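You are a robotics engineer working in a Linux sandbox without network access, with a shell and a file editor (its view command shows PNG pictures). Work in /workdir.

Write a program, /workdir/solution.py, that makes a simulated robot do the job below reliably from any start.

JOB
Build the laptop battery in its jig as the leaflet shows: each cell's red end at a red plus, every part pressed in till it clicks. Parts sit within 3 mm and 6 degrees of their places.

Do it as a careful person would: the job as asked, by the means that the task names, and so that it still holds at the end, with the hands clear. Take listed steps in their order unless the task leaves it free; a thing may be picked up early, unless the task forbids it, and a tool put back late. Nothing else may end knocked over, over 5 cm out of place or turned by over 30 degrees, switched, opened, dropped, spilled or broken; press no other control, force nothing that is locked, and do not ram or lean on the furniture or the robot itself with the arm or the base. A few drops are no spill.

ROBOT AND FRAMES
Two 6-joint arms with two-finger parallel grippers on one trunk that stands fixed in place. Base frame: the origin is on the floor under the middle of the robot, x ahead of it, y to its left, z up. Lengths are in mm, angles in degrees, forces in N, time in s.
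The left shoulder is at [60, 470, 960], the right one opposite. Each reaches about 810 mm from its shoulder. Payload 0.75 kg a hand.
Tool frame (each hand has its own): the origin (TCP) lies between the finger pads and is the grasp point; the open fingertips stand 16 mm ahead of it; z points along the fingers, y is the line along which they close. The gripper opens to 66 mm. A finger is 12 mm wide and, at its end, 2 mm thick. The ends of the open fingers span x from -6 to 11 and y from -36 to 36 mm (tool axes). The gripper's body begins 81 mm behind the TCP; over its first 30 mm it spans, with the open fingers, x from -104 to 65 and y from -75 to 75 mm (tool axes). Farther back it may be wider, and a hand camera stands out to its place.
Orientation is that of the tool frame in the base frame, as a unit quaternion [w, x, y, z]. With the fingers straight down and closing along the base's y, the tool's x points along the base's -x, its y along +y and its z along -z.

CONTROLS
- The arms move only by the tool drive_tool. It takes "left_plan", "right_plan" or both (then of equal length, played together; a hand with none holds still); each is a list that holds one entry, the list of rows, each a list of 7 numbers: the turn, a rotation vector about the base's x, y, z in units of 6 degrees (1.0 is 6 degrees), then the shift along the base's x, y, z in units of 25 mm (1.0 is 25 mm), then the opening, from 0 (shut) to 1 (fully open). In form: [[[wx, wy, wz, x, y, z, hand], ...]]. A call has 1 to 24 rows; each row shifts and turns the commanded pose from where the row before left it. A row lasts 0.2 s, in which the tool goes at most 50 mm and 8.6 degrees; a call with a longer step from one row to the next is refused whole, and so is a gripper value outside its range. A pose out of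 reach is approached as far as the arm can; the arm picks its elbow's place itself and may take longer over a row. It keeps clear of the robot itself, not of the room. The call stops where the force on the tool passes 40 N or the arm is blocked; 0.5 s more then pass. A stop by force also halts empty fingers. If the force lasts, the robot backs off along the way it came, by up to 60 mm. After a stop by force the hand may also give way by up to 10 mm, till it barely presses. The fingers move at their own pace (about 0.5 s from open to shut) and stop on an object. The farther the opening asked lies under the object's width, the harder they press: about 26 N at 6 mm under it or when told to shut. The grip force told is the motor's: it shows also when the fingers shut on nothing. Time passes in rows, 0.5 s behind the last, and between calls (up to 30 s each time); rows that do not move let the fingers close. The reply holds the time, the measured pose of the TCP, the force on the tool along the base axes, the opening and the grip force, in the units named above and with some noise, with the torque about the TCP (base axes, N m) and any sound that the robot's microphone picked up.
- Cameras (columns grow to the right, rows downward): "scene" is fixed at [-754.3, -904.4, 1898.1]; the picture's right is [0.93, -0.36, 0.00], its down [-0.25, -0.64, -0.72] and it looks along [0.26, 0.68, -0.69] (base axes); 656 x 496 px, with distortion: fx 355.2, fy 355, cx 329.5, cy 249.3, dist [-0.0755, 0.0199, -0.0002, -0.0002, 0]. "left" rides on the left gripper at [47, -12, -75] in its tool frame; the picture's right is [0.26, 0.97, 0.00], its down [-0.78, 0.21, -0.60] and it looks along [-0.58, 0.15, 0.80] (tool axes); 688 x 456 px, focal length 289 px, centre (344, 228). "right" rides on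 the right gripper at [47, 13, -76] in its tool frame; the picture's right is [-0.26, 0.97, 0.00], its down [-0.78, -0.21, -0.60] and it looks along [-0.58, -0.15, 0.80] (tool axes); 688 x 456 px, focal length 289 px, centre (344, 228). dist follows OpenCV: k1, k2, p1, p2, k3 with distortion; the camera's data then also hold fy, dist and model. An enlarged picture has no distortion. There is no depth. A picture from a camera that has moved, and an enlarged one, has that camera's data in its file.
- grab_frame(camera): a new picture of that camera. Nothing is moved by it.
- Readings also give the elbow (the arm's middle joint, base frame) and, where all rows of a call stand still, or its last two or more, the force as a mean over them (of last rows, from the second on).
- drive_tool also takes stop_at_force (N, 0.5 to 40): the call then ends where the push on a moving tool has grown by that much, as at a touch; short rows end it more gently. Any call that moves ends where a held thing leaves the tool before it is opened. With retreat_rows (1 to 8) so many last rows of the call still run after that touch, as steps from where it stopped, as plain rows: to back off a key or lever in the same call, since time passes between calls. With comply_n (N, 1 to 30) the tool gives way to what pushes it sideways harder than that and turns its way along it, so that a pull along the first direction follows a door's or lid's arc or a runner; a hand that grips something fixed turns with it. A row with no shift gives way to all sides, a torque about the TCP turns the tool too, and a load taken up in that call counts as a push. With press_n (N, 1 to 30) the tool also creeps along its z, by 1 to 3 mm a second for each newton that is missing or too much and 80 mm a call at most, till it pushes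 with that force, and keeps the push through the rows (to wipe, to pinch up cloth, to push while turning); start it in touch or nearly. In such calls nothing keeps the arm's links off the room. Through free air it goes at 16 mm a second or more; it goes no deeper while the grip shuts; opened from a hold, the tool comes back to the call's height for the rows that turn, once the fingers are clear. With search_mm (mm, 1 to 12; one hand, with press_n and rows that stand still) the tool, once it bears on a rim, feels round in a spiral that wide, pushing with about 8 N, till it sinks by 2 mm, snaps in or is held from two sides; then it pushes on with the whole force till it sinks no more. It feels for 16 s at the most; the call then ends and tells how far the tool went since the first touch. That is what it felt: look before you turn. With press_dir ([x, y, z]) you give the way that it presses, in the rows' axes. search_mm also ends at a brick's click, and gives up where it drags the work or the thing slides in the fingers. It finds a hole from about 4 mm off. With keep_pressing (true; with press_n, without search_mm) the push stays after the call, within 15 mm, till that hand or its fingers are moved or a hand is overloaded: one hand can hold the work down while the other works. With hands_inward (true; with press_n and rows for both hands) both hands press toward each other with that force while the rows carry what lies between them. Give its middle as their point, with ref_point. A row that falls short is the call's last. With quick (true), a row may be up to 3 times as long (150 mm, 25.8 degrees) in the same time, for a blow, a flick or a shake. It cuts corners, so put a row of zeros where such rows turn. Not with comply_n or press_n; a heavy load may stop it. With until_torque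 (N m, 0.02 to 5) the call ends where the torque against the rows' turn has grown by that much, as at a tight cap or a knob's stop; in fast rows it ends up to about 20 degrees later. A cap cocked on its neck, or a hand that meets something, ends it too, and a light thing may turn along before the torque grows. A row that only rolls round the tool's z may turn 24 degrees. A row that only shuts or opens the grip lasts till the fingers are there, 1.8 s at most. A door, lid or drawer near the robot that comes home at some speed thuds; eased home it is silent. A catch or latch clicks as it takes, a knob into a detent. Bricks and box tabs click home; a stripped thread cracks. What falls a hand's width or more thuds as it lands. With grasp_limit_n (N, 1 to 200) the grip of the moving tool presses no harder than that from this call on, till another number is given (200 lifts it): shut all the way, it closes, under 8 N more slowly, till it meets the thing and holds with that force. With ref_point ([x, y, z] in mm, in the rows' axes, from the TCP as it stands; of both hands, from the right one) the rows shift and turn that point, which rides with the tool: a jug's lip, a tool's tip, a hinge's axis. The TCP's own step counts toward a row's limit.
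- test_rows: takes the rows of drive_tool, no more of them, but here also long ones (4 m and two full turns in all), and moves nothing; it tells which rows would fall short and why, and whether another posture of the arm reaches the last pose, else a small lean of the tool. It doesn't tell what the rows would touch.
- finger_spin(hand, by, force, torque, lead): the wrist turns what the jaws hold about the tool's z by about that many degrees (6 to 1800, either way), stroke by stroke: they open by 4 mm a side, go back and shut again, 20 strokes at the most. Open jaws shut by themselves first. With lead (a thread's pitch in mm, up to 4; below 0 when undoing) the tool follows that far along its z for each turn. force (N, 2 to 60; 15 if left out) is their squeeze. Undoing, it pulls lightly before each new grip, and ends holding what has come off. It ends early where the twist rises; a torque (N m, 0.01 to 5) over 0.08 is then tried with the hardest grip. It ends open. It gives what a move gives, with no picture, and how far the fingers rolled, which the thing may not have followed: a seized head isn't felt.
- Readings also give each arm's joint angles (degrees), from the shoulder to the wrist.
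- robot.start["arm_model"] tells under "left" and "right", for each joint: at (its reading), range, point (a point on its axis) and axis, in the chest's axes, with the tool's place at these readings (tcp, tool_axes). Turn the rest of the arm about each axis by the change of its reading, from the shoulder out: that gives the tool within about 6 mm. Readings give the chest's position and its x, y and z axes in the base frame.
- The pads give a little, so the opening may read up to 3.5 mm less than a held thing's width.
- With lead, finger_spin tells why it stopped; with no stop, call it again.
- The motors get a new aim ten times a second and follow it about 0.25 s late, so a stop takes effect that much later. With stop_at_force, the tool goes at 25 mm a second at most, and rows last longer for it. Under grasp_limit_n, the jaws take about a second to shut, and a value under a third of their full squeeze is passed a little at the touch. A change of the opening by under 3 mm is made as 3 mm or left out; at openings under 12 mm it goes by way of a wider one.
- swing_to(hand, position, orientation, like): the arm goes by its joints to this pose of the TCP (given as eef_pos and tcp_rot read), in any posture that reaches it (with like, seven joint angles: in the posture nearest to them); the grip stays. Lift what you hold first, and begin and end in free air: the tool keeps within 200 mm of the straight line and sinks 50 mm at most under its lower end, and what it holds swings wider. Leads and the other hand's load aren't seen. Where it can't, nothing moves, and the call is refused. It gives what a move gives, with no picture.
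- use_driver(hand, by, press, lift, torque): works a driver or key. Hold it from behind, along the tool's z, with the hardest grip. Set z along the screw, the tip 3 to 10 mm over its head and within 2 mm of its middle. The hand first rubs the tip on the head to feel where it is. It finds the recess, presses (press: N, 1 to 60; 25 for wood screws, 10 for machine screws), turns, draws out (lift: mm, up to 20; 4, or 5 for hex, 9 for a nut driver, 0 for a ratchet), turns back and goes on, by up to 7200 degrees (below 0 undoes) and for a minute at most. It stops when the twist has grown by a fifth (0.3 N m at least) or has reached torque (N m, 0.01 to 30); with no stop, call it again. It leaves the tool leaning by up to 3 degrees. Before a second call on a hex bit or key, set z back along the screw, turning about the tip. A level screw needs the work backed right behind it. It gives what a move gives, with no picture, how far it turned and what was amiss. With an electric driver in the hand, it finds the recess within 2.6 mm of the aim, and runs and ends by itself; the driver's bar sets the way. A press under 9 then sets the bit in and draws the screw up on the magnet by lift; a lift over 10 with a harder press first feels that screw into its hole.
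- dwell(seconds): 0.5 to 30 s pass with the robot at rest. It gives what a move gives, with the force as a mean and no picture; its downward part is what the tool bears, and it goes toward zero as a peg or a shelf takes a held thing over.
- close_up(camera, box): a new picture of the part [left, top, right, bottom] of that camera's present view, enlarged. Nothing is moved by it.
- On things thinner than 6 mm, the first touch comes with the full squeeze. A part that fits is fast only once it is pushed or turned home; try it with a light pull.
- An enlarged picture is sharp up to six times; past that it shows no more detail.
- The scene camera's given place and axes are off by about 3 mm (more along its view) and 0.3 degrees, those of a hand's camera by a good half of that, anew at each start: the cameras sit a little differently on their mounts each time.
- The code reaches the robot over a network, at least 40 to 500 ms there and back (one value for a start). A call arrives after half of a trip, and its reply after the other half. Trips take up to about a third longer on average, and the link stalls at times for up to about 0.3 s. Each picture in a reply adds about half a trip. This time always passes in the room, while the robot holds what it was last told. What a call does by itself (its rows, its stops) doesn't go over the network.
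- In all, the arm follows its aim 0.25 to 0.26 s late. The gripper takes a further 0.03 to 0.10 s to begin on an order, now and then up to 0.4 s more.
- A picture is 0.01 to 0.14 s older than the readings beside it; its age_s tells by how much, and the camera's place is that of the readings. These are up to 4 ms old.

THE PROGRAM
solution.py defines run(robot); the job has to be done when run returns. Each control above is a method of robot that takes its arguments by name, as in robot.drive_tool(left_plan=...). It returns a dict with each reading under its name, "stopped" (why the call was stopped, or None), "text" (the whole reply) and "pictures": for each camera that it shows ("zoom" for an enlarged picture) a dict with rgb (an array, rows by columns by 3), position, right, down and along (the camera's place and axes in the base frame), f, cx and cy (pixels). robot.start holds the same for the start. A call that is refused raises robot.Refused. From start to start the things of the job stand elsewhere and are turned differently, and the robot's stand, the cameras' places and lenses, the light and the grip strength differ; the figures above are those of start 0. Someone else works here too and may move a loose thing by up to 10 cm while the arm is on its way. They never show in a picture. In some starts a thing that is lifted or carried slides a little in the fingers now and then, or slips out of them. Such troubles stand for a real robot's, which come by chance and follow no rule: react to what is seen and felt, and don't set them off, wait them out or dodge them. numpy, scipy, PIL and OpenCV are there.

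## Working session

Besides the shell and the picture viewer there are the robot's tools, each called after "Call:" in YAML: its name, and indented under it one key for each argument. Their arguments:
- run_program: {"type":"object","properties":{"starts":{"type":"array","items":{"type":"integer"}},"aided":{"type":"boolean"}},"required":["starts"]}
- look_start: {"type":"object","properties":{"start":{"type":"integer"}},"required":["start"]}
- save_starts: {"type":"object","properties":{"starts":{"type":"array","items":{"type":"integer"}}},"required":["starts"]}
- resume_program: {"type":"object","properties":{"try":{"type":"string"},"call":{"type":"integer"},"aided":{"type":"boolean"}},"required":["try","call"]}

Start 0 reads:
time_s: 0.0
left_eef_pos: [367.5, 306.7, 1016.7]
left_tcp_rot: [-0.011, 0.0, 1.0, 0.005]
left_contact_force: [0.2, -0.2, 0.2]
left_moment: [-0.02, 0.0, -0.03]
left_width: 65.9
left_grip_force: 0.1
left_joint angles: [28.0, -0.7, 0.0, 99.1, 0.1, 82.9, 27.8]
left_elbow: [109.0, 443.9, 1261.1]
right_eef_pos: [281.5, -58.9, 1035.4]
right_tcp_rot: [-0.006, -0.003, 1.0, -0.01]
right_contact_force: [0.0, 0.4, 0.4]
right_moment: [0.01, -0.03, -0.02]
right_width: 65.9
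right_grip_force: 0.1
right_joint angles: [61.7, 23.1, 0.0, 62.5, 0.1, 95.8, 61.3]
right_elbow: [142.0, -318.0, 1212.0]
chest position: [0.1, 0.1, 960.2]
chest axes: [[1.0, 0.0, 0.0], [0.0, 1.0, 0.0], [0.0, 0.0, 1.0]]
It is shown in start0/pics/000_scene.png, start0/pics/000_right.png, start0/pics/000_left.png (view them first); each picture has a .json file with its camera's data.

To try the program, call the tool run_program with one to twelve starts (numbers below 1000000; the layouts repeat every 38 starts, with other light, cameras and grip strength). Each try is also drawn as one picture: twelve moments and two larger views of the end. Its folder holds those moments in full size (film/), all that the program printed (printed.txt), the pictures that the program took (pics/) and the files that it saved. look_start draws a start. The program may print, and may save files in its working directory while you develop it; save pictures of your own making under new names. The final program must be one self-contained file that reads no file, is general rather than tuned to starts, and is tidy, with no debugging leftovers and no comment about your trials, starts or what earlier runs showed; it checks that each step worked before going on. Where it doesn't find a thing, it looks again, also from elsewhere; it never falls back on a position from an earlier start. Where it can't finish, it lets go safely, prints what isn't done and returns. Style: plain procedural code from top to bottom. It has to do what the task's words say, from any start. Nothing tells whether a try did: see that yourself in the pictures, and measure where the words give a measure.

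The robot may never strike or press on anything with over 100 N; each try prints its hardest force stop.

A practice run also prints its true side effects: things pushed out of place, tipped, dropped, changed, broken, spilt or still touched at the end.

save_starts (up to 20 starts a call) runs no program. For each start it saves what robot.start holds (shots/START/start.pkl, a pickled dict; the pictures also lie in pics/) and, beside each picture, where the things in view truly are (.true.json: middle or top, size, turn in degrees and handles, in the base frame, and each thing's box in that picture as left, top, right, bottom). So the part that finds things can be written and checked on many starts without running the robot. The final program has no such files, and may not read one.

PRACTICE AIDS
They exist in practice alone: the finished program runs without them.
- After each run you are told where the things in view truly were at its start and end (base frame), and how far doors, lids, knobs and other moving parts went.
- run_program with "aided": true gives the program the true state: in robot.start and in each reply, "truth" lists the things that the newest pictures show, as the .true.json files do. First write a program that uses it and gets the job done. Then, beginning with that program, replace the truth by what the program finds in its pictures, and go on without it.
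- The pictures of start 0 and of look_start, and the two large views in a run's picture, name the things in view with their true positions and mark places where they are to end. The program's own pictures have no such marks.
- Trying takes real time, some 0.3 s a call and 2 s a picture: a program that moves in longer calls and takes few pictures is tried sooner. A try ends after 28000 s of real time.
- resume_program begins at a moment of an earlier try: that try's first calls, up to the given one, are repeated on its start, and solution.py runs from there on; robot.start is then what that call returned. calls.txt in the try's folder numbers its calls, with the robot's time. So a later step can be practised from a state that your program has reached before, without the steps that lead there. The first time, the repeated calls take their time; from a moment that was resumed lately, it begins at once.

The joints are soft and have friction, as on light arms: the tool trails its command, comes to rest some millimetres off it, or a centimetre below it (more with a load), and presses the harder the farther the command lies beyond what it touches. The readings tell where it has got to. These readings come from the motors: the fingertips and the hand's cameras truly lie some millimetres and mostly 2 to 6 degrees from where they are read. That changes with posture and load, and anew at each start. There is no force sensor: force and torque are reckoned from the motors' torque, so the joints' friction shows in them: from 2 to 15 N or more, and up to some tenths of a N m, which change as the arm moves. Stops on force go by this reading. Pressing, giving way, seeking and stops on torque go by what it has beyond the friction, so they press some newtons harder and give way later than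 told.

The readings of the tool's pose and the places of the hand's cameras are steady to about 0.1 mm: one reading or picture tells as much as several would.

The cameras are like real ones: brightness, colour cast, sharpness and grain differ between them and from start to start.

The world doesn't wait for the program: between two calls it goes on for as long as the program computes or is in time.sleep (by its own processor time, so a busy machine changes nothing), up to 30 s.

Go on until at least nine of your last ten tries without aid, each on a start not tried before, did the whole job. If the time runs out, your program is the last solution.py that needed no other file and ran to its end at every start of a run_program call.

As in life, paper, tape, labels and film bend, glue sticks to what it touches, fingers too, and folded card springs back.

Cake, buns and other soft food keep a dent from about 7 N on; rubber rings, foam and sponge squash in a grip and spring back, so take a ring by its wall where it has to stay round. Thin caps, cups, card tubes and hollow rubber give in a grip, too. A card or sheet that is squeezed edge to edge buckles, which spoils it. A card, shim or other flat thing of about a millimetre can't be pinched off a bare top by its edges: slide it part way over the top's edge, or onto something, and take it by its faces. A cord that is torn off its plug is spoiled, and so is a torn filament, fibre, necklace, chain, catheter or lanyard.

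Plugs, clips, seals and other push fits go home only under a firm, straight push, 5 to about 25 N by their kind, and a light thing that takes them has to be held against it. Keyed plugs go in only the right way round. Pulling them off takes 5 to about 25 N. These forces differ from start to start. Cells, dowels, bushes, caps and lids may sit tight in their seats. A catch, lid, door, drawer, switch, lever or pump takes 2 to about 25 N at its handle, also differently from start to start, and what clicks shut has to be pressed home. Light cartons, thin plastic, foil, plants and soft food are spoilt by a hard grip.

```bash
cd /workdir; ls -laR . | head -50; cat start0/pics/*.json
```

```text
.:
total 16
drwxr-xr-x  4 agent agent 4096 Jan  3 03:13 .
drwxr-xr-x 22 root  root  4096 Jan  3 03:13 ..
drwxr-xr-x  2 agent agent 4096 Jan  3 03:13 pics
drwxr-xr-x  3 agent agent 4096 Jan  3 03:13 start0

./pics:
total 8
drwxr-xr-x 2 agent agent 4096 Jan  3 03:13 .
drwxr-xr-x 4 agent agent 4096 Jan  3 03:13 ..

./start0:
total 12
drwxr-xr-x 3 agent agent 4096 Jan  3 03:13 .
drwxr-xr-x 4 agent agent 4096 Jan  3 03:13 ..
drwxr-xr-x 2 agent agent 4096 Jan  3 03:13 pics

./start0/pics:
total 1328
drwxr-xr-x 2 agent agent   4096 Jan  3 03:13 .
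drwxr-xr-x 3 agent agent   4096 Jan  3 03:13 ..
-rw-r--r-- 1 agent agent    196 Jan  1  1970 000_left.json
-rw-r--r-- 1 agent agent 460012 Jan  1  1970 000_left.png
-rw-r--r-- 1 agent agent    197 Jan  1  1970 000_right.json
-rw-r--r-- 1 agent agent 395445 Jan  1  1970 000_right.png
-rw-r--r-- 1 agent agent    276 Jan  1  1970 000_scene.json
-rw-r--r-- 1 agent agent 475816 Jan  1  1970 000_scene.png
{"position": [321.3, 294.5, 1093.3], "right": [-0.2552, 0.9668, 0.0139], "down": [0.7888, 0.1999, 0.5813], "along": [0.5592, 0.1593, -0.8136], "f": 288.8, "cx": 344.0, "cy": 228.0, "age_s": 0.086}{"position": [233.9, -45.0, 1112.5], "right": [0.2504, 0.9678, -0.0253], "down": [0.7848, -0.1876, 0.5907], "along": [0.5669, -0.1677, -0.8066], "f": 288.8, "cx": 344.0, "cy": 228.0, "age_s": 0.11}{"position": [-754.3, -904.4, 1898.1], "right": [0.9343, -0.3565, 0.0], "down": [-0.246, -0.6447, -0.7237], "along": [0.258, 0.6762, -0.6901], "f": 355.2, "cx": 329.5, "cy": 249.3, "fy": 355.0, "dist": [-0.0755, 0.0199, -0.0002, -0.0002, 0], "model": "radial", "age_s": 0.102}
```

View /workdir/start0/pics/000_scene.png

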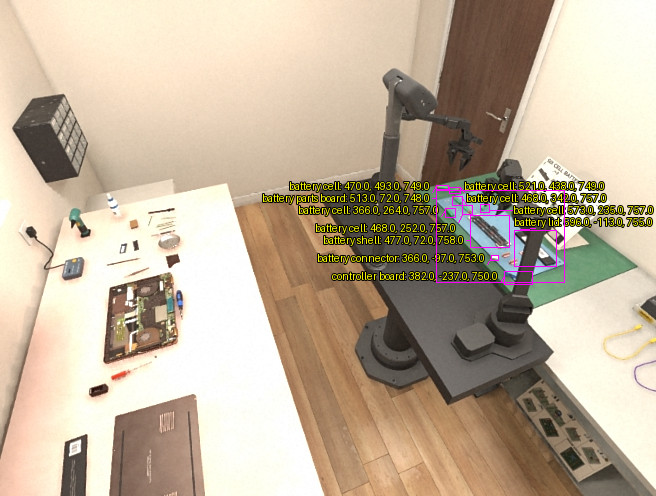

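View /workdir/start0/pics/000_right.png

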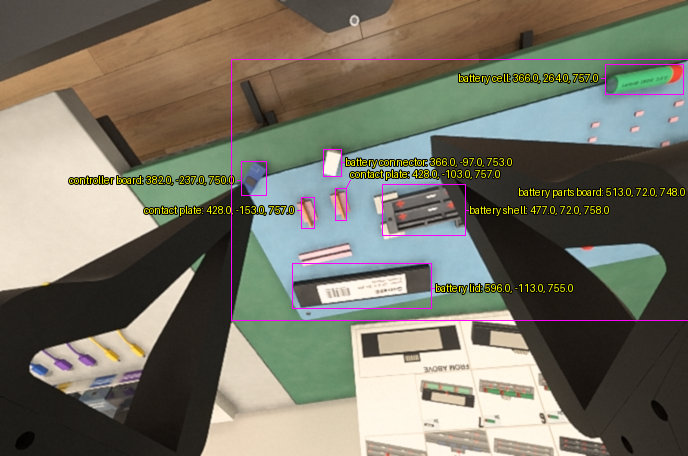

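View /workdir/start0/pics/000_left.png

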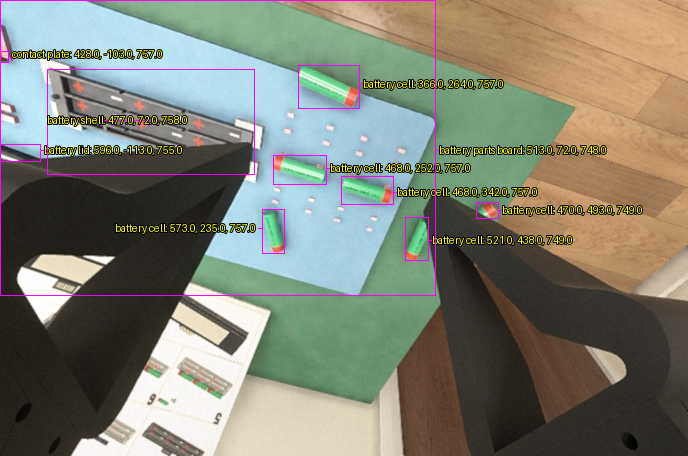

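Call:
save_starts:
  starts: [0,1,2,3,4,5,6,7,8,9,10,11,12,13,14,15,16,17,18,19]

```text
shots/0: start.pkl, pics/000_scene.true.json, pics/000_right.true.json, pics/000_left.true.json
shots/1: start.pkl, pics/000_scene.true.json, pics/000_right.true.json, pics/000_left.true.json
shots/2: start.pkl, pics/000_scene.true.json, pics/000_right.true.json, pics/000_left.true.json
shots/3: start.pkl, pics/000_scene.true.json, pics/000_right.true.json, pics/000_left.true.json
shots/4: start.pkl, pics/000_scene.true.json, pics/000_right.true.json, pics/000_left.true.json
shots/5: start.pkl, pics/000_scene.true.json, pics/000_right.true.json, pics/000_left.true.json
shots/6: start.pkl, pics/000_scene.true.json, pics/000_right.true.json, pics/000_left.true.json
shots/7: start.pkl, pics/000_scene.true.json, pics/000_right.true.json, pics/000_left.true.json
shots/8: start.pkl, pics/000_scene.true.json, pics/000_right.true.json, pics/000_left.true.json
shots/9: start.pkl, pics/000_scene.true.json, pics/000_right.true.json, pics/000_left.true.json
shots/10: start.pkl, pics/000_scene.true.json, pics/000_right.true.json, pics/000_left.true.json
shots/11: start.pkl, pics/000_scene.true.json, pics/000_right.true.json, pics/000_left.true.json
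shots/12: start.pkl, pics/000_scene.true.json, pics/000_right.true.json, pics/000_left.true.json
shots/13: start.pkl, pics/000_scene.true.json, pics/000_right.true.json, pics/000_left.true.json
shots/14: start.pkl, pics/000_scene.true.json, pics/000_right.true.json, pics/000_left.true.json
shots/15: start.pkl, pics/000_scene.true.json, pics/000_right.true.json, pics/000_left.true.json
shots/16: start.pkl, pics/000_scene.true.json, pics/000_right.true.json, pics/000_left.true.json
shots/17: start.pkl, pics/000_scene.true.json, pics/000_right.true.json, pics/000_left.true.json
shots/18: start.pkl, pics/000_scene.true.json, pics/000_right.true.json, pics/000_left.true.json
shots/19: start.pkl, pics/000_scene.true.json, pics/000_right.true.json, pics/000_left.true.json
```

```bash
cd /workdir; ls; ls shots/0 shots/0/pics; for f in shots/0/pics/*.true.json; do echo $f; cat $f; echo; done; nproc; free -g; python3 -c "import cv2, scipy, numpy; print(cv2.__version__, scipy.__version__, numpy.__version__)"; python3 --version; pip list 2>/dev/null
```

```text
pics
shots
start0
shots/0:
pics
start.pkl

shots/0/pics:
000_left.json
000_left.png
000_left.true.json
000_right.json
000_right.png
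000_right.true.json
000_scene.json
000_scene.png
000_scene.true.json
shots/0/pics/000_left.true.json
{"time_s": 0.0, "things": [{"name": "controller board", "centre": [382.0, -237.0, 750.0], "size": [120.0, 5.0, 18.0], "yaw": -52.0, "tilt": 90, "foot_top_z": [748.0, 753.0]}, {"name": "battery connector", "centre": [366.0, -97.0, 753.0], "size": [31.0, 11.0, 17.0], "yaw": 149.0, "tilt": 90, "foot_top_z": [748.0, 759.0]}, {"name": "contact plate", "centre": [428.0, -103.0, 757.0], "size": [4.0, 44.0, 18.0], "yaw": -90.0, "tilt": 0, "foot_top_z": [748.0, 766.0], "box": [0, 51, 8, 62]}, {"name": "contact plate", "centre": [428.0, -153.0, 757.0], "size": [4.0, 44.0, 18.0], "yaw": -90.0, "tilt": 0, "foot_top_z": [748.0, 766.0]}, {"name": "battery cell", "centre": [470.0, 493.0, 749.0], "size": [65.0, 18.0, 18.0], "yaw": 149.0, "tilt": 24, "foot_top_z": [737.0, 761.0], "box": [476, 202, 498, 218]}, {"name": "battery cell", "centre": [468.0, 342.0, 757.0], "size": [65.0, 18.0, 18.0], "yaw": 90.0, "tilt": 0, "foot_top_z": [748.0, 766.0], "box": [341, 176, 393, 204]}, {"name": "battery cell", "centre": [521.0, 438.0, 749.0], "size": [65.0, 18.0, 18.0], "yaw": 3.0, "tilt": 0, "foot_top_z": [740.0, 758.0], "box": [405, 217, 428, 260]}, {"name": "battery cell", "centre": [366.0, 264.0, 757.0], "size": [65.0, 18.0, 18.0], "yaw": 84.0, "tilt": 0, "foot_top_z": [748.0, 766.0], "box": [298, 65, 359, 108]}, {"name": "battery cell", "centre": [468.0, 252.0, 757.0], "size": [65.0, 18.0, 18.0], "yaw": -90.0, "tilt": 0, "foot_top_z": [748.0, 766.0], "box": [273, 155, 326, 184]}, {"name": "battery cell", "centre": [573.0, 235.0, 757.0], "size": [65.0, 18.0, 18.0], "yaw": 22.0, "tilt": 0, "foot_top_z": [748.0, 766.0], "box": [262, 209, 284, 253]}, {"name": "battery lid", "centre": [596.0, -113.0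, 755.0], "size": [234.0, 56.0, 13.0], "yaw": -95.0, "tilt": 0, "foot_top_z": [748.0, 761.0], "box": [0, 144, 40, 161]}, {"name": "battery shell", "centre": [477.0, 72.0, 758.0], "size": [234.0, 74.0, 20.0], "yaw": -90.0, "tilt": 0, "foot_top_z": [748.0, 768.0], "box": [47, 69, 254, 174]}, {"name": "battery parts board", "centre": [513.0, 72.0, 748.0], "size": [640.0, 300.0, 16.0], "yaw": -90.0, "tilt": 0, "foot_top_z": [740.0, 756.0], "box": [0, 0, 435, 295]}]}
shots/0/pics/000_right.true.json
{"time_s": 0.0, "things": [{"name": "controller board", "centre": [382.0, -237.0, 750.0], "size": [120.0, 5.0, 18.0], "yaw": -52.0, "tilt": 90, "foot_top_z": [748.0, 753.0], "box": [241, 161, 266, 195]}, {"name": "battery connector", "centre": [366.0, -97.0, 753.0], "size": [31.0, 11.0, 17.0], "yaw": 149.0, "tilt": 90, "foot_top_z": [748.0, 759.0], "box": [323, 149, 341, 176]}, {"name": "contact plate", "centre": [428.0, -103.0, 757.0], "size": [4.0, 44.0, 18.0], "yaw": -90.0, "tilt": 0, "foot_top_z": [748.0, 766.0], "box": [335, 188, 346, 220]}, {"name": "contact plate", "centre": [428.0, -153.0, 757.0], "size": [4.0, 44.0, 18.0], "yaw": -90.0, "tilt": 0, "foot_top_z": [748.0, 766.0], "box": [301, 197, 314, 228]}, {"name": "battery cell", "centre": [470.0, 493.0, 749.0], "size": [65.0, 18.0, 18.0], "yaw": 149.0, "tilt": 24, "foot_top_z": [737.0, 761.0]}, {"name": "battery cell", "centre": [468.0, 342.0, 757.0], "size": [65.0, 18.0, 18.0], "yaw": 90.0, "tilt": 0, "foot_top_z": [748.0, 766.0]}, {"name": "battery cell", "centre": [521.0, 438.0, 749.0], "size": [65.0, 18.0, 18.0], "yaw": 3.0, "tilt": 0, "foot_top_z": [740.0, 758.0]}, {"name": "battery cell", "centre": [366.0, 264.0, 757.0], "size": [65.0, 18.0, 18.0], "yaw": 84.0, "tilt": 0, "foot_top_z": [748.0, 766.0], "box": [605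, 64, 683, 94]}, {"name": "battery cell", "centre": [468.0, 252.0, 757.0], "size": [65.0, 18.0, 18.0], "yaw": -90.0, "tilt": 0, "foot_top_z": [748.0, 766.0]}, {"name": "battery cell", "centre": [573.0, 235.0, 757.0], "size": [65.0, 18.0, 18.0], "yaw": 22.0, "tilt": 0, "foot_top_z": [748.0, 766.0]}, {"name": "battery lid", "centre": [596.0, -113.0, 755.0], "size": [234.0, 56.0, 13.0], "yaw": -95.0, "tilt": 0, "foot_top_z": [748.0, 761.0], "box": [292, 263, 431, 308]}, {"name": "battery shell", "centre": [477.0, 72.0, 758.0], "size": [234.0, 74.0, 20.0], "yaw": -90.0, "tilt": 0, "foot_top_z": [748.0, 768.0], "box": [382, 184, 465, 235]}, {"name": "battery parts board", "centre": [513.0, 72.0, 748.0], "size": [640.0, 300.0, 16.0], "yaw": -90.0, "tilt": 0, "foot_top_z": [740.0, 756.0], "box": [231, 59, 688, 320]}]}
shots/0/pics/000_scene.true.json
{"time_s": 0.0, "things": [{"name": "controller board", "centre": [382.0, -237.0, 750.0], "size": [120.0, 5.0, 18.0], "yaw": -52.0, "tilt": 90, "foot_top_z": [748.0, 753.0], "box": [504, 271, 532, 284]}, {"name": "battery connector", "centre": [366.0, -97.0, 753.0], "size": [31.0, 11.0, 17.0], "yaw": 149.0, "tilt": 90, "foot_top_z": [748.0, 759.0], "box": [491, 255, 498, 260]}, {"name": "contact plate", "centre": [428.0, -103.0, 757.0], "size": [4.0, 44.0, 18.0], "yaw": -90.0, "tilt": 0, "foot_top_z": [748.0, 766.0]}, {"name": "contact plate", "centre": [428.0, -153.0, 757.0], "size": [4.0, 44.0, 18.0], "yaw": -90.0, "tilt": 0, "foot_top_z": [748.0, 766.0]}, {"name": "battery cell", "centre": [470.0, 493.0, 749.0], "size": [65.0, 18.0, 18.0], "yaw": 149.0, "tilt": 24, "foot_top_z": [737.0, 761.0], "box": [436, 185, 448, 189]}, {"name": "battery cell", "centre": [468.0, 342.0, 757.0], "size": [65.0, 18.0, 18.0], "yaw": 90.0, "tilt":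 0, "foot_top_z": [748.0, 766.0], "box": [452, 196, 462, 205]}, {"name": "battery cell", "centre": [521.0, 438.0, 749.0], "size": [65.0, 18.0, 18.0], "yaw": 3.0, "tilt": 0, "foot_top_z": [740.0, 758.0], "box": [449, 187, 460, 193]}, {"name": "battery cell", "centre": [366.0, 264.0, 757.0], "size": [65.0, 18.0, 18.0], "yaw": 84.0, "tilt": 0, "foot_top_z": [748.0, 766.0], "box": [445, 208, 455, 217]}, {"name": "battery cell", "centre": [468.0, 252.0, 757.0], "size": [65.0, 18.0, 18.0], "yaw": -90.0, "tilt": 0, "foot_top_z": [748.0, 766.0], "box": [462, 205, 472, 214]}, {"name": "battery cell", "centre": [573.0, 235.0, 757.0], "size": [65.0, 18.0, 18.0], "yaw": 22.0, "tilt": 0, "foot_top_z": [748.0, 766.0], "box": [480, 204, 489, 212]}, {"name": "battery lid", "centre": [596.0, -113.0, 755.0], "size": [234.0, 56.0, 13.0], "yaw": -95.0, "tilt": 0, "foot_top_z": [748.0, 761.0], "box": [514, 230, 556, 266]}, {"name": "battery shell", "centre": [477.0, 72.0, 758.0], "size": [234.0, 74.0, 20.0], "yaw": -90.0, "tilt": 0, "foot_top_z": [748.0, 768.0], "box": [470, 215, 509, 247]}, {"name": "battery parts board", "centre": [513.0, 72.0, 748.0], "size": [640.0, 300.0, 16.0], "yaw": -90.0, "tilt": 0, "foot_top_z": [740.0, 756.0], "box": [436, 190, 564, 282]}]}
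2
               total        used        free      shared  buff/cache   available
Mem:               3           0           3           0           0           3
Swap:              0           0           0
4.12.0 1.16.1 2.3.5
Python 3.13.15
```

```bash
cd /workdir; python3 -c "
import pickle,json
s=pickle.load(open('shots/0/start.pkl','rb'))
for k,v in s.items():
    if k=='pictures':
        for c,p in v.items(): print(c,{a:(b.shape if hasattr(b,'shape') and b.ndim>1 else b) for a,b in p.items()})
    else: print(k,repr(v))
for i in range(20):
    t=json.load(open(f'shots/{i}/pics/000_scene.true.json'))['things']
    s=pickle.load(open(f'shots/{i}/start.pkl','rb'))
    print('---',i,s['left_eef_pos'],s['right_eef_pos'],s['chest position'], s['pictures']['scene']['position'])
    for o in t: print('  ',o['name'],o['centre'],o['size'],o['yaw'],o['tilt'])
" | head -330
```

```text
stopped None
text 'time_s: 0.0\nleft_eef_pos: [367.5, 306.7, 1016.7]\nleft_tcp_rot: [-0.011, 0.0, 1.0, 0.005]\nleft_contact_force: [0.2, -0.2, 0.2]\nleft_moment: [-0.02, 0.0, -0.03]\nleft_width: 65.9\nleft_grip_force: 0.1\nleft_joint angles: [28.0, -0.7, 0.0, 99.1, 0.1, 82.9, 27.8]\nleft_elbow: [109.0, 443.9, 1261.1]\nright_eef_pos: [281.5, -58.9, 1035.4]\nright_tcp_rot: [-0.006, -0.003, 1.0, -0.01]\nright_contact_force: [0.0, 0.4, 0.4]\nright_moment: [0.01, -0.03, -0.02]\nright_width: 65.9\nright_grip_force: 0.1\nright_joint angles: [61.7, 23.1, 0.0, 62.5, 0.1, 95.8, 61.3]\nright_elbow: [142.0, -318.0, 1212.0]\nchest position: [0.1, 0.1, 960.2]\nchest axes: [[1.0, 0.0, 0.0], [0.0, 1.0, 0.0], [0.0, 0.0, 1.0]]'
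time_s 0.0
left_eef_pos [367.5, 306.7, 1016.7]
left_tcp_rot [-0.011, 0.0, 1.0, 0.005]
left_contact_force [0.2, -0.2, 0.2]
left_moment [-0.02, 0.0, -0.03]
left_width 65.9
left_grip_force 0.1
left_joint angles [28.0, -0.7, 0.0, 99.1, 0.1, 82.9, 27.8]
left_elbow [109.0, 443.9, 1261.1]
right_eef_pos [281.5, -58.9, 1035.4]
right_tcp_rot [-0.006, -0.003, 1.0, -0.01]
right_contact_force [0.0, 0.4, 0.4]
right_moment [0.01, -0.03, -0.02]
right_width 65.9
right_grip_force 0.1
right_joint angles [61.7, 23.1, 0.0, 62.5, 0.1, 95.8, 61.3]
right_elbow [142.0, -318.0, 1212.0]
chest position [0.1, 0.1, 960.2]
chest axes [[1.0, 0.0, 0.0], [0.0, 1.0, 0.0], [0.0, 0.0, 1.0]]
scene {'position': array([-754.3, -904.4, 1898.1]), 'right': array([ 0.9343, -0.3565,  0.    ]), 'down': array([-0.246 , -0.6447, -0.7237]), 'along': array([ 0.258 ,  0.6762, -0.6901]), 'f': 355.2, 'cx': 329.5, 'cy': 249.3, 'fy': 355.0, 'dist': array([-0.0755,  0.0199, -0.0002, -0.0002,  0.    ]), 'model': 'radial', 'age_s': 0.102, 'rgb': (496, 656, 3)}
right {'position': array([ 233.9,  -45. , 1112.5]), 'right': array([ 0.2504,  0.9678, -0.0253]), 'down': array([ 0.7848, -0.1876,  0.5907]), 'along': array([ 0.5669, -0.1677, -0.8066]), 'f': 288.8, 'cx': 344.0, 'cy': 228.0, 'age_s': 0.11, 'rgb': (456, 688, 3)}
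left {'position': array([ 321.3,  294.5, 1093.3]), 'right': array([-0.2552,  0.9668,  0.0139]), 'down': array([0.7888, 0.1999, 0.5813]), 'along': array([ 0.5592,  0.1593, -0.8136]), 'f': 288.8, 'cx': 344.0, 'cy': 228.0, 'age_s': 0.086, 'rgb': (456, 688, 3)}
arm_model {'left': {'at': [27.95, -0.67, 0.01, 99.14, 0.07, 82.88, 27.84], 'range': [[-175.0, 175.0], [-104.0, 70.0], [0.0, 0.0], [2.0, 178.0], [-175.0, 175.0], [-105.0, 126.0], [-175.0, 175.0]], 'point': [[60.0, 470.0, -48.0], [60.0, 470.0, 0.0], [60.0, 470.0, 0.0], [109.5, 443.7, 300.7], [284.2, 351.0, 271.2], [371.6, 304.7, 256.5], [369.4, 305.7, 151.8]], 'axis': [[0.0, 0.0, -1.0], [0.4687, 0.8833, 0.0], [0.0, 0.0, 0.0], [0.4687, 0.8833, 0.0], [-0.8737, 0.4636, 0.1473], [0.4686, 0.8834, -0.0012], [0.0213, -0.01, 0.9997]], 'slides': [False, False, False, False, False, False, False], 'tcp': [367.4, 306.7, 56.8], 'tool_axes': [[-0.9998, 0.0009, 0.0205], [0.0011, 1.0, 0.0099], [-0.0205, 0.01, -0.9997]]}, 'right': {'at': [61.68, 23.14, 0.01, 62.51, 0.08, 95.76, 61.34], 'range': [[-175.0, 175.0], [-104.0, 70.0], [0.0, 0.0], [2.0, 178.0], [-175.0, 175.0], [-105.0, 126.0], [-175.0, 175.0]], 'point': [[60.0, -470.0, -48.1], [60.0, -470.0, 0.0], [60.0, -470.0, 0.0], [141.9, -318.0, 252.5], [236.5, -142.4, 267.6], [283.8, -54.7, 275.2], [282.4, -56.9, 170.5]], 'axis': [[0.0, 0.0, 1.0], [-0.8803, 0.4744, 0.0], [0.0, 0.0, 0.0], [-0.8803, 0.4744, 0.0], [0.473, 0.8778, 0.0758], [-0.8804, 0.4743, 0.0014], [-0.0129, -0.0211, -0.9997]], 'slides': [False, False, False, False, False, False, False], 'tcp': [281.3, -58.9, 75.5], 'tool_axes': [[-0.9999, -0.0052, 0.0122], [-0.0055, 0.9998, -0.021], [-0.0121, -0.021, -0.9997]]}}
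--- 0 [367.5, 306.7, 1016.7] [281.5, -58.9, 1035.4] [0.1, 0.1, 960.2] [-754.3 -904.4 1898.1]
   controller board [382.0, -237.0, 750.0] [120.0, 5.0, 18.0] -52.0 90
   battery connector [366.0, -97.0, 753.0] [31.0, 11.0, 17.0] 149.0 90
   contact plate [428.0, -103.0, 757.0] [4.0, 44.0, 18.0] -90.0 0
   contact plate [428.0, -153.0, 757.0] [4.0, 44.0, 18.0] -90.0 0
   battery cell [470.0, 493.0, 749.0] [65.0, 18.0, 18.0] 149.0 24
   battery cell [468.0, 342.0, 757.0] [65.0, 18.0, 18.0] 90.0 0
   battery cell [521.0, 438.0, 749.0] [65.0, 18.0, 18.0] 3.0 0
   battery cell [366.0, 264.0, 757.0] [65.0, 18.0, 18.0] 84.0 0
   battery cell [468.0, 252.0, 757.0] [65.0, 18.0, 18.0] -90.0 0
   battery cell [573.0, 235.0, 757.0] [65.0, 18.0, 18.0] 22.0 0
   battery lid [596.0, -113.0, 755.0] [234.0, 56.0, 13.0] -95.0 0
   battery shell [477.0, 72.0, 758.0] [234.0, 74.0, 20.0] -90.0 0
   battery parts board [513.0, 72.0, 748.0] [640.0, 300.0, 16.0] -90.0 0
--- 1 [325.7, 324.3, 1010.5] [285.3, 19.4, 975.5] [-0.0, -0.0, 959.9] [-397.2 1671.9 1919.5]
   controller board [392.0, -233.0, 747.0] [120.0, 5.0, 18.0] 84.0 91
   battery connector [505.0, -183.0, 753.0] [31.0, 11.0, 17.0] -76.0 90
   contact plate [378.0, -53.0, 757.0] [4.0, 44.0, 18.0] -90.0 0
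   contact plate [378.0, -103.0, 757.0] [4.0, 44.0, 18.0] -90.0 0
   battery cell [324.0, 475.0, 749.0] [65.0, 18.0, 18.0] -11.0 0
   battery cell [418.0, 392.0, 757.0] [65.0, 18.0, 18.0] 90.0 0
   battery cell [435.0, 480.0, 749.0] [65.0, 18.0, 18.0] 103.0 0
   battery cell [323.0, 289.0, 757.0] [65.0, 18.0, 18.0] 146.0 0
   battery cell [418.0, 302.0, 757.0] [65.0, 18.0, 18.0] -90.0 0
   battery cell [482.0, 297.0, 757.0] [65.0, 18.0, 18.0] -54.0 0
   battery lid [603.0, 88.0, 755.0] [234.0, 56.0, 13.0] 106.0 0
   battery shell [427.0, 122.0, 758.0] [234.0, 74.0, 20.0] -90.0 0
   battery parts board [463.0, 122.0, 748.0] [640.0, 300.0, 16.0] -90.0 0
--- 2 [395.6, 131.6, 954.6] [359.1, -213.3, 1045.7] [0.1, 0.2, 959.8] [ -991.2 -1547.4  1822.6]
   controller board [293.0, -429.0, 742.0] [120.0, 5.0, 18.0] 8.0 90
   battery connector [342.0, -396.0, 753.0] [31.0, 11.0, 17.0] 166.0 90
   contact plate [328.0, -253.0, 757.0] [4.0, 44.0, 18.0] -90.0 0
   contact plate [328.0, -303.0, 757.0] [4.0, 44.0, 18.0] -90.0 0
   battery cell [329.0, 284.0, 749.0] [65.0, 18.0, 18.0] 118.0 0
   battery cell [368.0, 192.0, 757.0] [65.0, 18.0, 18.0] 90.0 0
   battery cell [436.0, 285.0, 749.0] [65.0, 18.0, 18.0] -61.0 0
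   battery cell [318.0, 102.0, 757.0] [65.0, 18.0, 18.0] 90.0 0
   battery cell [368.0, 102.0, 757.0] [65.0, 18.0, 18.0] -90.0 0
   battery cell [499.0, 102.0, 757.0] [65.0, 18.0, 18.0] -139.0 0
   battery lid [571.0, -162.0, 754.0] [234.0, 56.0, 13.0] -72.0 7
   battery shell [377.0, -78.0, 758.0] [234.0, 74.0, 20.0] -90.0 0
   battery parts board [413.0, -78.0, 748.0] [640.0, 300.0, 16.0] -90.0 0
   battery leaflet [770.0, -71.0, 873.0] [420.0, 193.0, 265.0] -91.0 0
--- 3 [334.2, 116.0, 1008.1] [348.6, -230.2, 1049.9] [0.0, 0.1, 960.0] [   37.3 -1264.5  1784.2]
   controller board [520.0, -414.0, 750.0] [120.0, 5.0, 18.0] -161.0 90
   battery connector [507.0, -341.0, 753.0] [31.0, 11.0, 17.0] 42.0 90
   contact plate [378.0, -303.0, 757.0] [4.0, 44.0, 18.0] -90.0 0
   contact plate [378.0, -353.0, 757.0] [4.0, 44.0, 18.0] -90.0 0
   battery cell [319.0, 207.0, 754.0] [65.0, 18.0, 18.0] 113.0 11
   battery cell [418.0, 142.0, 757.0] [65.0, 18.0, 18.0] 90.0 0
   battery cell [433.0, 240.0, 749.0] [65.0, 18.0, 18.0] -113.0 0
   battery cell [368.0, 52.0, 757.0] [65.0, 18.0, 18.0] 90.0 0
   battery cell [418.0, 52.0, 757.0] [65.0, 18.0, 18.0] -90.0 0
   battery cell [508.0, 39.0, 757.0] [65.0, 18.0, 18.0] -27.0 0
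   battery lid [584.0, -177.0, 755.0] [234.0, 56.0, 13.0] -65.0 0
   battery shell [427.0, -128.0, 758.0] [234.0, 74.0, 20.0] -90.0 0
   battery parts board [463.0, -128.0, 748.0] [640.0, 300.0, 16.0] -90.0 0
--- 4 [285.0, 47.0, 1072.7] [388.3, -227.6, 1030.8] [-0.2, 0.0, 960.0] [-670.5 -986.6 2111.4]
   controller board [524.0, -328.0, 750.0] [120.0, 5.0, 18.0] 97.0 90
   battery connector [364.0, -480.0, 745.0] [31.0, 11.0, 17.0] -164.0 90
   contact plate [378.0, -303.0, 757.0] [4.0, 44.0, 18.0] -90.0 0
   contact plate [378.0, -353.0, 757.0] [4.0, 44.0, 18.0] -90.0 0
   battery cell [326.0, 168.0, 757.0] [65.0, 18.0, 18.0] -157.0 0
   battery cell [418.0, 142.0, 757.0] [65.0, 18.0, 18.0] 90.0 0
   battery cell [468.0, 142.0, 757.0] [65.0, 18.0, 18.0] -90.0 0
   battery cell [319.0, -10.0, 757.0] [65.0, 18.0, 18.0] -31.0 0
   battery cell [418.0, 52.0, 757.0] [65.0, 18.0, 18.0] -90.0 0
   battery cell [493.0, 23.0, 757.0] [65.0, 18.0, 18.0] 96.0 0
   battery lid [584.0, -159.0, 755.0] [234.0, 56.0, 13.0] 92.0 0
   battery shell [427.0, -128.0, 758.0] [234.0, 74.0, 20.0] -90.0 0
   battery parts board [463.0, -128.0, 748.0] [640.0, 300.0, 16.0] -90.0 0
--- 5 [344.3, 79.4, 994.9] [299.4, -189.1, 1082.9] [-0.1, 0.1, 960.0] [-1090.3 -1231.6  2173.1]
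   controller board [536.0, -363.0, 750.0] [120.0, 5.0, 18.0] -52.0 90
   battery connector [351.0, -135.0, 753.0] [31.0, 11.0, 17.0] -14.0 90
   contact plate [378.0, -303.0, 757.0] [4.0, 44.0, 18.0] -90.0 0
   contact plate [378.0, -353.0, 757.0] [4.0, 44.0, 18.0] -90.0 0
   battery cell [321.0, 155.0, 757.0] [65.0, 18.0, 18.0] 175.0 0
   battery cell [418.0, 142.0, 757.0] [65.0, 18.0, 18.0] 90.0 0
   battery cell [497.0, 178.0, 757.0] [65.0, 18.0, 18.0] -15.0 0
   battery cell [337.0, 43.0, 757.0] [65.0, 18.0, 18.0] -64.0 0
   battery cell [418.0, 52.0, 757.0] [65.0, 18.0, 18.0] -90.0 0
   battery cell [468.0, 52.0, 757.0] [65.0, 18.0, 18.0] -90.0 0
   battery lid [600.0, -153.0, 755.0] [234.0, 56.0, 13.0] -135.0 0
   battery shell [427.0, -128.0, 758.0] [234.0, 74.0, 20.0] -90.0 0
   battery parts board [463.0, -128.0, 748.0] [640.0, 300.0, 16.0] -90.0 0
--- 6 [336.6, 104.8, 1009.1] [312.7, -164.3, 1078.0] [-0.0, 0.1, 960.1] [   28.3 -1258.2  1762.9]
   controller board [562.0, -351.0, 750.0] [120.0, 5.0, 18.0] 141.0 90
   battery connector [295.0, -147.0, 748.0] [31.0, 11.0, 17.0] -102.0 180
   contact plate [378.0, -303.0, 757.0] [4.0, 44.0, 18.0] -90.0 0
   contact plate [378.0, -353.0, 757.0] [4.0, 44.0, 18.0] -90.0 0
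   battery cell [368.0, 142.0, 757.0] [65.0, 18.0, 18.0] -90.0 0
   battery cell [418.0, 142.0, 757.0] [65.0, 18.0, 18.0] 90.0 0
   battery cell [479.0, 234.0, 749.0] [65.0, 18.0, 18.0] -166.0 0
   battery cell [285.0, 61.0, 749.0] [65.0, 18.0, 18.0] 89.0 77
   battery cell [418.0, 52.0, 757.0] [65.0, 18.0, 18.0] -90.0 0
   battery cell [509.0, 47.0, 757.0] [65.0, 18.0, 18.0] -81.0 0
   battery lid [625.0, -82.0, 753.0] [234.0, 56.0, 13.0] -93.0 10
   battery shell [427.0, -128.0, 758.0] [234.0, 74.0, 20.0] -90.0 0
   battery parts board [463.0, -128.0, 748.0] [640.0, 300.0, 16.0] -90.0 0
--- 7 [377.7, 288.3, 1084.5] [284.3, -44.4, 1044.0] [-0.1, -0.0, 960.1] [-1005.9 -1085.8  1731.1]
   controller board [300.0, -71.0, 750.0] [120.0, 5.0, 18.0] 83.0 90
   battery connector [289.0, -345.0, 745.0] [31.0, 11.0, 17.0] -67.0 90
   contact plate [328.0, -153.0, 757.0] [4.0, 44.0, 18.0] -90.0 0
   contact plate [328.0, -203.0, 757.0] [4.0, 44.0, 18.0] -90.0 0
   battery cell [285.0, 327.0, 757.0] [65.0, 18.0, 18.0] -90.0 0
   battery cell [368.0, 292.0, 757.0] [65.0, 18.0, 18.0] 90.0 0
   battery cell [418.0, 292.0, 757.0] [65.0, 18.0, 18.0] -90.0 0
   battery cell [269.0, 166.0, 757.0] [65.0, 18.0, 18.0] -58.0 179
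   battery cell [368.0, 202.0, 757.0] [65.0, 18.0, 18.0] -90.0 0
   battery cell [418.0, 202.0, 757.0] [65.0, 18.0, 18.0] -90.0 0
   battery lid [492.0, 36.0, 755.0] [234.0, 56.0, 13.0] -100.0 0
   battery shell [377.0, 22.0, 758.0] [234.0, 74.0, 20.0] -90.0 0
   battery parts board [413.0, 22.0, 748.0] [640.0, 300.0, 16.0] -90.0 0
--- 8 [331.2, 255.0, 1035.3] [276.0, -83.7, 1044.1] [0.0, -0.1, 960.0] [2.000e-01 9.558e+02 2.093e+03]
   controller board [310.0, -113.0, 749.0] [120.0, 5.0, 18.0] -84.0 121
   battery connector [348.0, 61.0, 753.0] [31.0, 11.0, 17.0] 117.0 90
   contact plate [378.0, -153.0, 757.0] [4.0, 44.0, 18.0] -90.0 0
   contact plate [378.0, -203.0, 757.0] [4.0, 44.0, 18.0] -90.0 0
   battery cell [366.0, 385.0, 749.0] [65.0, 18.0, 18.0] -124.0 0
   battery cell [424.0, 336.0, 758.0] [65.0, 18.0, 18.0] 71.0 5
   battery cell [541.0, 299.0, 757.0] [65.0, 18.0, 18.0] -100.0 3
   battery cell [321.0, 196.0, 757.0] [65.0, 18.0, 18.0] 56.0 0
   battery cell [418.0, 202.0, 757.0] [65.0, 18.0, 18.0] -90.0 0
   battery cell [496.0, 190.0, 757.0] [65.0, 18.0, 18.0] 147.0 72
   battery lid [581.0, -85.0, 755.0] [234.0, 56.0, 13.0] 89.0 0
   battery shell [427.0, 22.0, 758.0] [234.0, 74.0, 20.0] -90.0 0
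   battery parts board [463.0, 22.0, 748.0] [640.0, 300.0, 16.0] -90.0 0
--- 9 [358.5, 214.8, 1006.4] [276.2, -83.3, 1040.4] [-0.1, -0.1, 959.9] [-1124.7   842.6  1869.7]
   controller board [311.0, -164.0, 750.0] [120.0, 5.0, 18.0] -65.0 104
   battery connector [302.0, -317.0, 750.0] [31.0, 11.0, 17.0] 137.0 79
   contact plate [378.0, -203.0, 757.0] [4.0, 44.0, 18.0] -90.0 0
   contact plate [378.0, -253.0, 757.0] [4.0, 44.0, 18.0] -90.0 0
   battery cell [320.0, 237.0, 757.0] [65.0, 18.0, 18.0] -80.0 0
   battery cell [418.0, 242.0, 757.0] [65.0, 18.0, 18.0] 90.0 0
   battery cell [492.0, 310.0, 754.0] [65.0, 18.0, 18.0] 61.0 10
   battery cell [339.0, 156.0, 757.0] [65.0, 18.0, 18.0] 78.0 0
   battery cell [418.0, 152.0, 757.0] [65.0, 18.0, 18.0] -90.0 0
   battery cell [496.0, 136.0, 757.0] [65.0, 18.0, 18.0] -73.0 0
   battery lid [601.0, -172.0, 755.0] [234.0, 56.0, 13.0] 56.0 0
   battery shell [427.0, -28.0, 758.0] [234.0, 74.0, 20.0] -90.0 0
   battery parts board [463.0, -28.0, 748.0] [640.0, 300.0, 16.0] -90.0 0
--- 10 [282.1, 65.5, 1074.5] [440.9, -373.2, 1030.3] [-0.0, -0.0, 959.9] [-1094.5   732.   1831.7]
   battery connector [327.0, -64.0, 753.0] [31.0, 11.0, 17.0] -171.0 90
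   contact plate [378.0, -353.0, 757.0] [4.0, 44.0, 18.0] -90.0 0
   battery cell [368.0, 142.0, 757.0] [65.0, 18.0, 18.0] -90.0 0
   battery cell [418.0, 142.0, 757.0] [65.0, 18.0, 18.0] 90.0 0
   battery cell [468.0, 142.0, 757.0] [65.0, 18.0, 18.0] -90.0 0
   battery cell [327.0, 54.0, 757.0] [65.0, 18.0, 18.0] -40.0 0
   battery cell [418.0, 52.0, 757.0] [65.0, 18.0, 18.0] -90.0 0
   battery cell [529.0, -21.0, 757.0] [65.0, 18.0, 18.0] -65.0 0
   battery lid [620.0, -184.0, 754.0] [234.0, 56.0, 13.0] 126.0 5
   battery shell [427.0, -128.0, 758.0] [234.0, 74.0, 20.0] -90.0 0
   battery parts board [463.0, -128.0, 748.0] [640.0, 300.0, 16.0] -90.0 0
--- 11 [394.5, 317.5, 1051.8] [348.2, -43.1, 1017.0] [-0.0, 0.1, 960.1] [-628.3 -919.1 1984.7]
   controller board [551.0, -184.0, 750.0] [120.0, 5.0, 18.0] -124.0 90
   battery connector [316.0, -195.0, 753.0] [31.0, 11.0, 17.0] 36.0 90
   contact plate [378.0, -153.0, 757.0] [4.0, 44.0, 18.0] -90.0 0
   contact plate [378.0, -203.0, 757.0] [4.0, 44.0, 18.0] -90.0 0
   battery cell [364.0, 389.0, 749.0] [65.0, 18.0, 18.0] 152.0 0
   battery cell [418.0, 292.0, 757.0] [65.0, 18.0, 18.0] 90.0 0
   battery cell [495.0, 376.0, 749.0] [65.0, 18.0, 18.0] 9.0 0
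   battery cell [368.0, 202.0, 757.0] [65.0, 18.0, 18.0] 90.0 0
   battery cell [418.0, 202.0, 757.0] [65.0, 18.0, 18.0] -90.0 0
   battery cell [468.0, 202.0, 757.0] [65.0, 18.0, 18.0] -90.0 0
   battery lid [537.0, 107.0, 755.0] [234.0, 56.0, 13.0] 98.0 0
   battery shell [427.0, 22.0, 758.0] [234.0, 74.0, 20.0] -90.0 0
   battery parts board [463.0, 22.0, 748.0] [640.0, 300.0, 16.0] -90.0 0
--- 12 [379.2, 173.9, 981.1] [364.7, -203.7, 1009.4] [-0.0, -0.2, 960.1] [-1132.1  -851.1  1861.7]
   controller board [321.0, -336.0, 750.0] [120.0, 5.0, 18.0] 85.0 90
   battery connector [366.0, -144.0, 753.0] [31.0, 11.0, 17.0] 83.0 90
   contact plate [378.0, -203.0, 757.0] [4.0, 44.0, 18.0] -90.0 0
   contact plate [378.0, -253.0, 757.0] [4.0, 44.0, 18.0] -90.0 0
   battery cell [300.0, 380.0, 749.0] [65.0, 18.0, 18.0] -170.0 149
   battery cell [418.0, 242.0, 757.0] [65.0, 18.0, 18.0] 90.0 0
   battery cell [476.0, 308.0, 754.0] [65.0, 18.0, 18.0] 140.0 13
   battery cell [368.0, 152.0, 757.0] [65.0, 18.0, 18.0] 90.0 0
   battery cell [418.0, 152.0, 757.0] [65.0, 18.0, 18.0] -90.0 0
   battery cell [468.0, 152.0, 757.0] [65.0, 18.0, 18.0] -90.0 0
   battery lid [587.0, -215.0, 755.0] [234.0, 56.0, 13.0] 39.0 0
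   battery shell [427.0, -28.0, 758.0] [234.0, 74.0, 20.0] -90.0 0
   battery parts board [463.0, -28.0, 748.0] [640.0, 300.0, 16.0] -90.0 0
--- 13 [362.2, 209.1, 1013.2] [281.3, -61.0, 1049.2] [-0.1, 0.2, 959.9] [-892.6 -904.6 1927.1]
   controller board [336.0, -171.0, 750.0] [120.0, 5.0, 18.0] 89.0 90
   battery connector [553.0, -225.0, 753.0] [31.0, 11.0, 17.0] 120.0 90
   contact plate [378.0, -203.0, 757.0] [4.0, 44.0, 18.0] -90.0 0
   contact plate [378.0, -253.0, 757.0] [4.0, 44.0, 18.0] -90.0 0
   battery cell [374.0, 300.0, 756.0] [65.0, 18.0, 18.0] 76.0 13
   battery cell [418.0, 242.0, 757.0] [65.0, 18.0, 18.0] 90.0 0
   battery cell [452.0, 330.0, 749.0] [65.0, 18.0, 18.0] -35.0 0
   battery cell [345.0, 148.0, 757.0] [65.0, 18.0, 18.0] 165.0 0
   battery cell [418.0, 152.0, 757.0] [65.0, 18.0, 18.0] -90.0 0
   battery cell [468.0, 152.0, 757.0] [65.0, 18.0, 18.0] -90.0 0
   battery lid [591.0, 144.0, 755.0] [234.0, 56.0, 13.0] 133.0 0
   battery shell [427.0, -28.0, 758.0] [234.0, 74.0, 20.0] -90.0 0
   battery parts board [463.0, -28.0, 748.0] [640.0, 300.0, 16.0] -90.0 0
--- 14 [312.9, 166.2, 1046.7] [340.5, -89.6, 1026.7] [-0.0, 0.1, 959.8] [-547.4 -830.2 2112.3]
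   controller board [368.0, -314.0, 746.0] [120.0, 5.0, 18.0] -13.0 101
   battery connector [302.0, 7.0, 753.0] [31.0, 11.0, 17.0] 13.0 90
   contact plate [328.0, -153.0, 757.0] [4.0, 44.0, 18.0] -90.0 0
   contact plate [328.0, -203.0, 757.0] [4.0, 44.0, 18.0] -90.0 0
   battery cell [334.0, 389.0, 749.0] [65.0, 18.0, 18.0] 149.0 0
   battery cell [368.0, 292.0, 757.0] [65.0, 18.0, 18.0] 90.0 0
   battery cell [418.0, 292.0, 757.0] [65.0, 18.0, 18.0] -90.0 0
   battery cell [318.0, 202.0, 757.0] [65.0, 18.0, 18.0] 90.0 0
   battery cell [368.0, 202.0, 757.0] [65.0, 18.0, 18.0] -90.0 0
   battery cell [430.0, 195.0, 757.0] [65.0, 18.0, 18.0] 14.0 0
   battery lid [497.0, -143.0, 755.0] [234.0, 56.0, 13.0] -91.0 0
   battery shell [377.0, 22.0, 758.0] [234.0, 74.0, 20.0] -90.0 0
   battery parts board [413.0, 22.0, 748.0] [640.0, 300.0, 16.0] -90.0 0
   battery leaflet [727.0, -52.0, 873.0] [420.0, 193.0, 265.0] -94.0 0
--- 15 [316.2, 159.7, 1062.2] [324.0, -140.4, 1017.2] [-0.1, -0.0, 959.9] [ 272.9 1114.6 1762.4]
   controller board [540.0, -314.0, 750.0] [120.0, 5.0, 18.0] 4.0 90
   battery connector [308.0, -285.0, 752.0] [31.0, 11.0, 17.0] -63.0 113
   contact plate [378.0, -203.0, 757.0] [4.0, 44.0, 18.0] -90.0 0
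   contact plate [378.0, -253.0, 757.0] [4.0, 44.0, 18.0] -90.0 0
   battery cell [335.0, 289.0, 757.0] [65.0, 18.0, 18.0] 71.0 0
   battery cell [376.0, 332.0, 749.0] [65.0, 18.0, 18.0] 57.0 22
   battery cell [487.0, 311.0, 754.0] [65.0, 18.0, 18.0] 50.0 11
   battery cell [368.0, 152.0, 757.0] [65.0, 18.0, 18.0] 90.0 0
   battery cell [418.0, 152.0, 757.0] [65.0, 18.0, 18.0] -90.0 0
   battery cell [511.0, 154.0, 757.0] [65.0, 18.0, 18.0] -108.0 0
   battery lid [529.0, -131.0, 755.0] [234.0, 56.0, 13.0] 91.0 0
   battery shell [427.0, -28.0, 758.0] [234.0, 74.0, 20.0] -90.0 0
   battery parts board [463.0, -28.0, 748.0] [640.0, 300.0, 16.0] -90.0 0
--- 16 [317.2, 361.9, 1036.1] [282.2, 44.2, 952.3] [0.2, -0.1, 960.0] [-639.  -706.  2135.9]
   controller board [289.0, 57.0, 750.0] [120.0, 5.0, 18.0] 74.0 90
   battery connector [463.0, -202.0, 753.0] [31.0, 11.0, 17.0] -26.0 90
   contact plate [328.0, -103.0, 757.0] [4.0, 44.0, 18.0] -90.0 0
   contact plate [328.0, -153.0, 757.0] [4.0, 44.0, 18.0] -90.0 0
   battery cell [267.0, 441.0, 749.0] [65.0, 18.0, 18.0] 101.0 0
   battery cell [368.0, 342.0, 757.0] [65.0, 18.0, 18.0] 90.0 0
   battery cell [380.0, 435.0, 749.0] [65.0, 18.0, 18.0] -85.0 0
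   battery cell [318.0, 252.0, 757.0] [65.0, 18.0, 18.0] 90.0 0
   battery cell [368.0, 252.0, 757.0] [65.0, 18.0, 18.0] -90.0 0
   battery cell [448.0, 238.0, 757.0] [65.0, 18.0, 18.0] 141.0 0
   battery lid [567.0, 193.0, 754.0] [234.0, 56.0, 13.0] 110.0 7
   battery shell [377.0, 72.0, 758.0] [234.0, 74.0, 20.0] -90.0 0
   battery parts board [413.0, 72.0, 748.0] [640.0, 300.0, 16.0] -90.0 0
--- 17 [375.8, 289.6, 1017.4] [344.1, -73.9, 1017.8] [-0.1, -0.1, 960.1] [  -16.5 -1216.6  1647.4]
   controller board [557.0, -202.0, 750.0] [120.0, 5.0, 18.0] -81.0 90
   battery connector [332.0, -75.0, 753.0] [31.0, 11.0, 17.0] 170.0 90
   contact plate [378.0, -153.0, 757.0] [4.0, 44.0, 18.0] -90.0 0
   contact plate [378.0, -203.0, 757.0] [4.0, 44.0, 18.0] -90.0 0
   battery cell [318.0, 284.0, 757.0] [65.0, 18.0, 18.0] 10.0 0
   battery cell [418.0, 292.0, 757.0] [65.0, 18.0, 18.0] 90.0 0
   battery cell [477.0, 344.0, 757.0] [65.0, 18.0, 18.0] 110.0 15
   battery cell [328.0, 166.0, 757.0] [65.0, 18.0, 18.0] -122.0 0
   battery cell [418.0, 202.0, 757.0] [65.0, 18.0, 18.0] -90.0 0
   battery cell [468.0, 202.0, 757.0] [65.0, 18.0, 18.0] -90.0 0
   battery lid [576.0, 147.0, 755.0] [234.0, 56.0, 13.0] 96.0 0
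   battery shell [427.0, 22.0, 758.0] [234.0, 74.0, 20.0] -90.0 0
   battery parts board [463.0, 22.0, 748.0] [640.0, 300.0, 16.0] -90.0 0
--- 18 [342.3, 240.1, 1077.8] [348.2, -49.9, 1024.1] [-0.1, -0.0, 960.1] [  158.9 -1088.6  1772.1]
   controller board [589.0, -260.0, 750.0] [120.0, 5.0, 18.0] -31.0 90
   battery connector [380.0, -267.0, 753.0] [31.0, 11.0, 17.0] -98.0 90
   contact plate [428.0, -153.0, 757.0] [4.0, 44.0, 18.0] -90.0 0
   contact plate [428.0, -203.0, 757.0] [4.0, 44.0, 18.0] -90.0 0
   battery cell [396.0, 283.0, 757.0] [65.0, 18.0, 18.0] -145.0 0
   battery cell [468.0, 292.0, 757.0] [65.0, 18.0, 18.0] 90.0 0
   battery cell [522.0, 387.0, 749.0] [65.0, 18.0, 18.0] 106.0 0
   battery cell [371.0, 188.0, 757.0] [65.0, 18.0, 18.0] 50.0 0
   battery cell [468.0, 202.0, 757.0] [65.0, 18.0, 18.0] -90.0 0
   battery cell [518.0, 202.0, 757.0] [65.0, 18.0, 18.0] -90.0 0
   battery lid [640.0, 183.0, 755.0] [234.0, 56.0, 13.0] 66.0 0
   battery shell [477.0, 22.0, 758.0] [234.0, 74.0, 20.0] -90.0 0
   battery parts board [513.0, 22.0, 748.0] [640.0, 300.0, 16.0] -90.0 0
--- 19 [364.4, 204.8, 1013.3] [344.7, -72.3, 991.9] [-0.1, 0.1, 960.2] [-1019.1   627.4  2113.3]
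   controller board [533.0, -224.0, 750.0] [120.0, 5.0, 18.0] -100.0 90
   battery connector [295.0, -162.0, 745.0] [31.0, 11.0, 17.0] -116.0 90
   contact plate [378.0, -203.0, 757.0] [4.0, 44.0, 18.0] -90.0 0
   contact plate [378.0, -253.0, 757.0] [4.0, 44.0, 18.0] -90.0 0
   battery cell [340.0, 321.0, 753.0] [65.0, 18.0, 18.0] 110.0 93
   battery cell [418.0, 242.0, 757.0] [65.0, 18.0, 18.0] 90.0 0
   battery cell [450.0, 335.0, 749.0] [65.0, 18.0, 18.0] 100.0 0
   battery cell [321.0, 193.0, 757.0] [65.0, 18.0, 18.0] -91.0 0
   battery cell [418.0, 152.0, 757.0] [65.0, 18.0, 18.0] -90.0 0
   battery cell [468.0, 152.0, 757.0] [65.0, 18.0, 18.0] -90.0 0
   battery lid [590.0, 105.0, 755.0] [234.0, 56.0, 13.0] -122.0 0
   battery shell [427.0, -28.0, 758.0] [234.0, 74.0, 20.0] -90.0 0
   battery parts board [463.0, -28.0, 748.0] [640.0, 300.0, 16.0] -90.0 0
```

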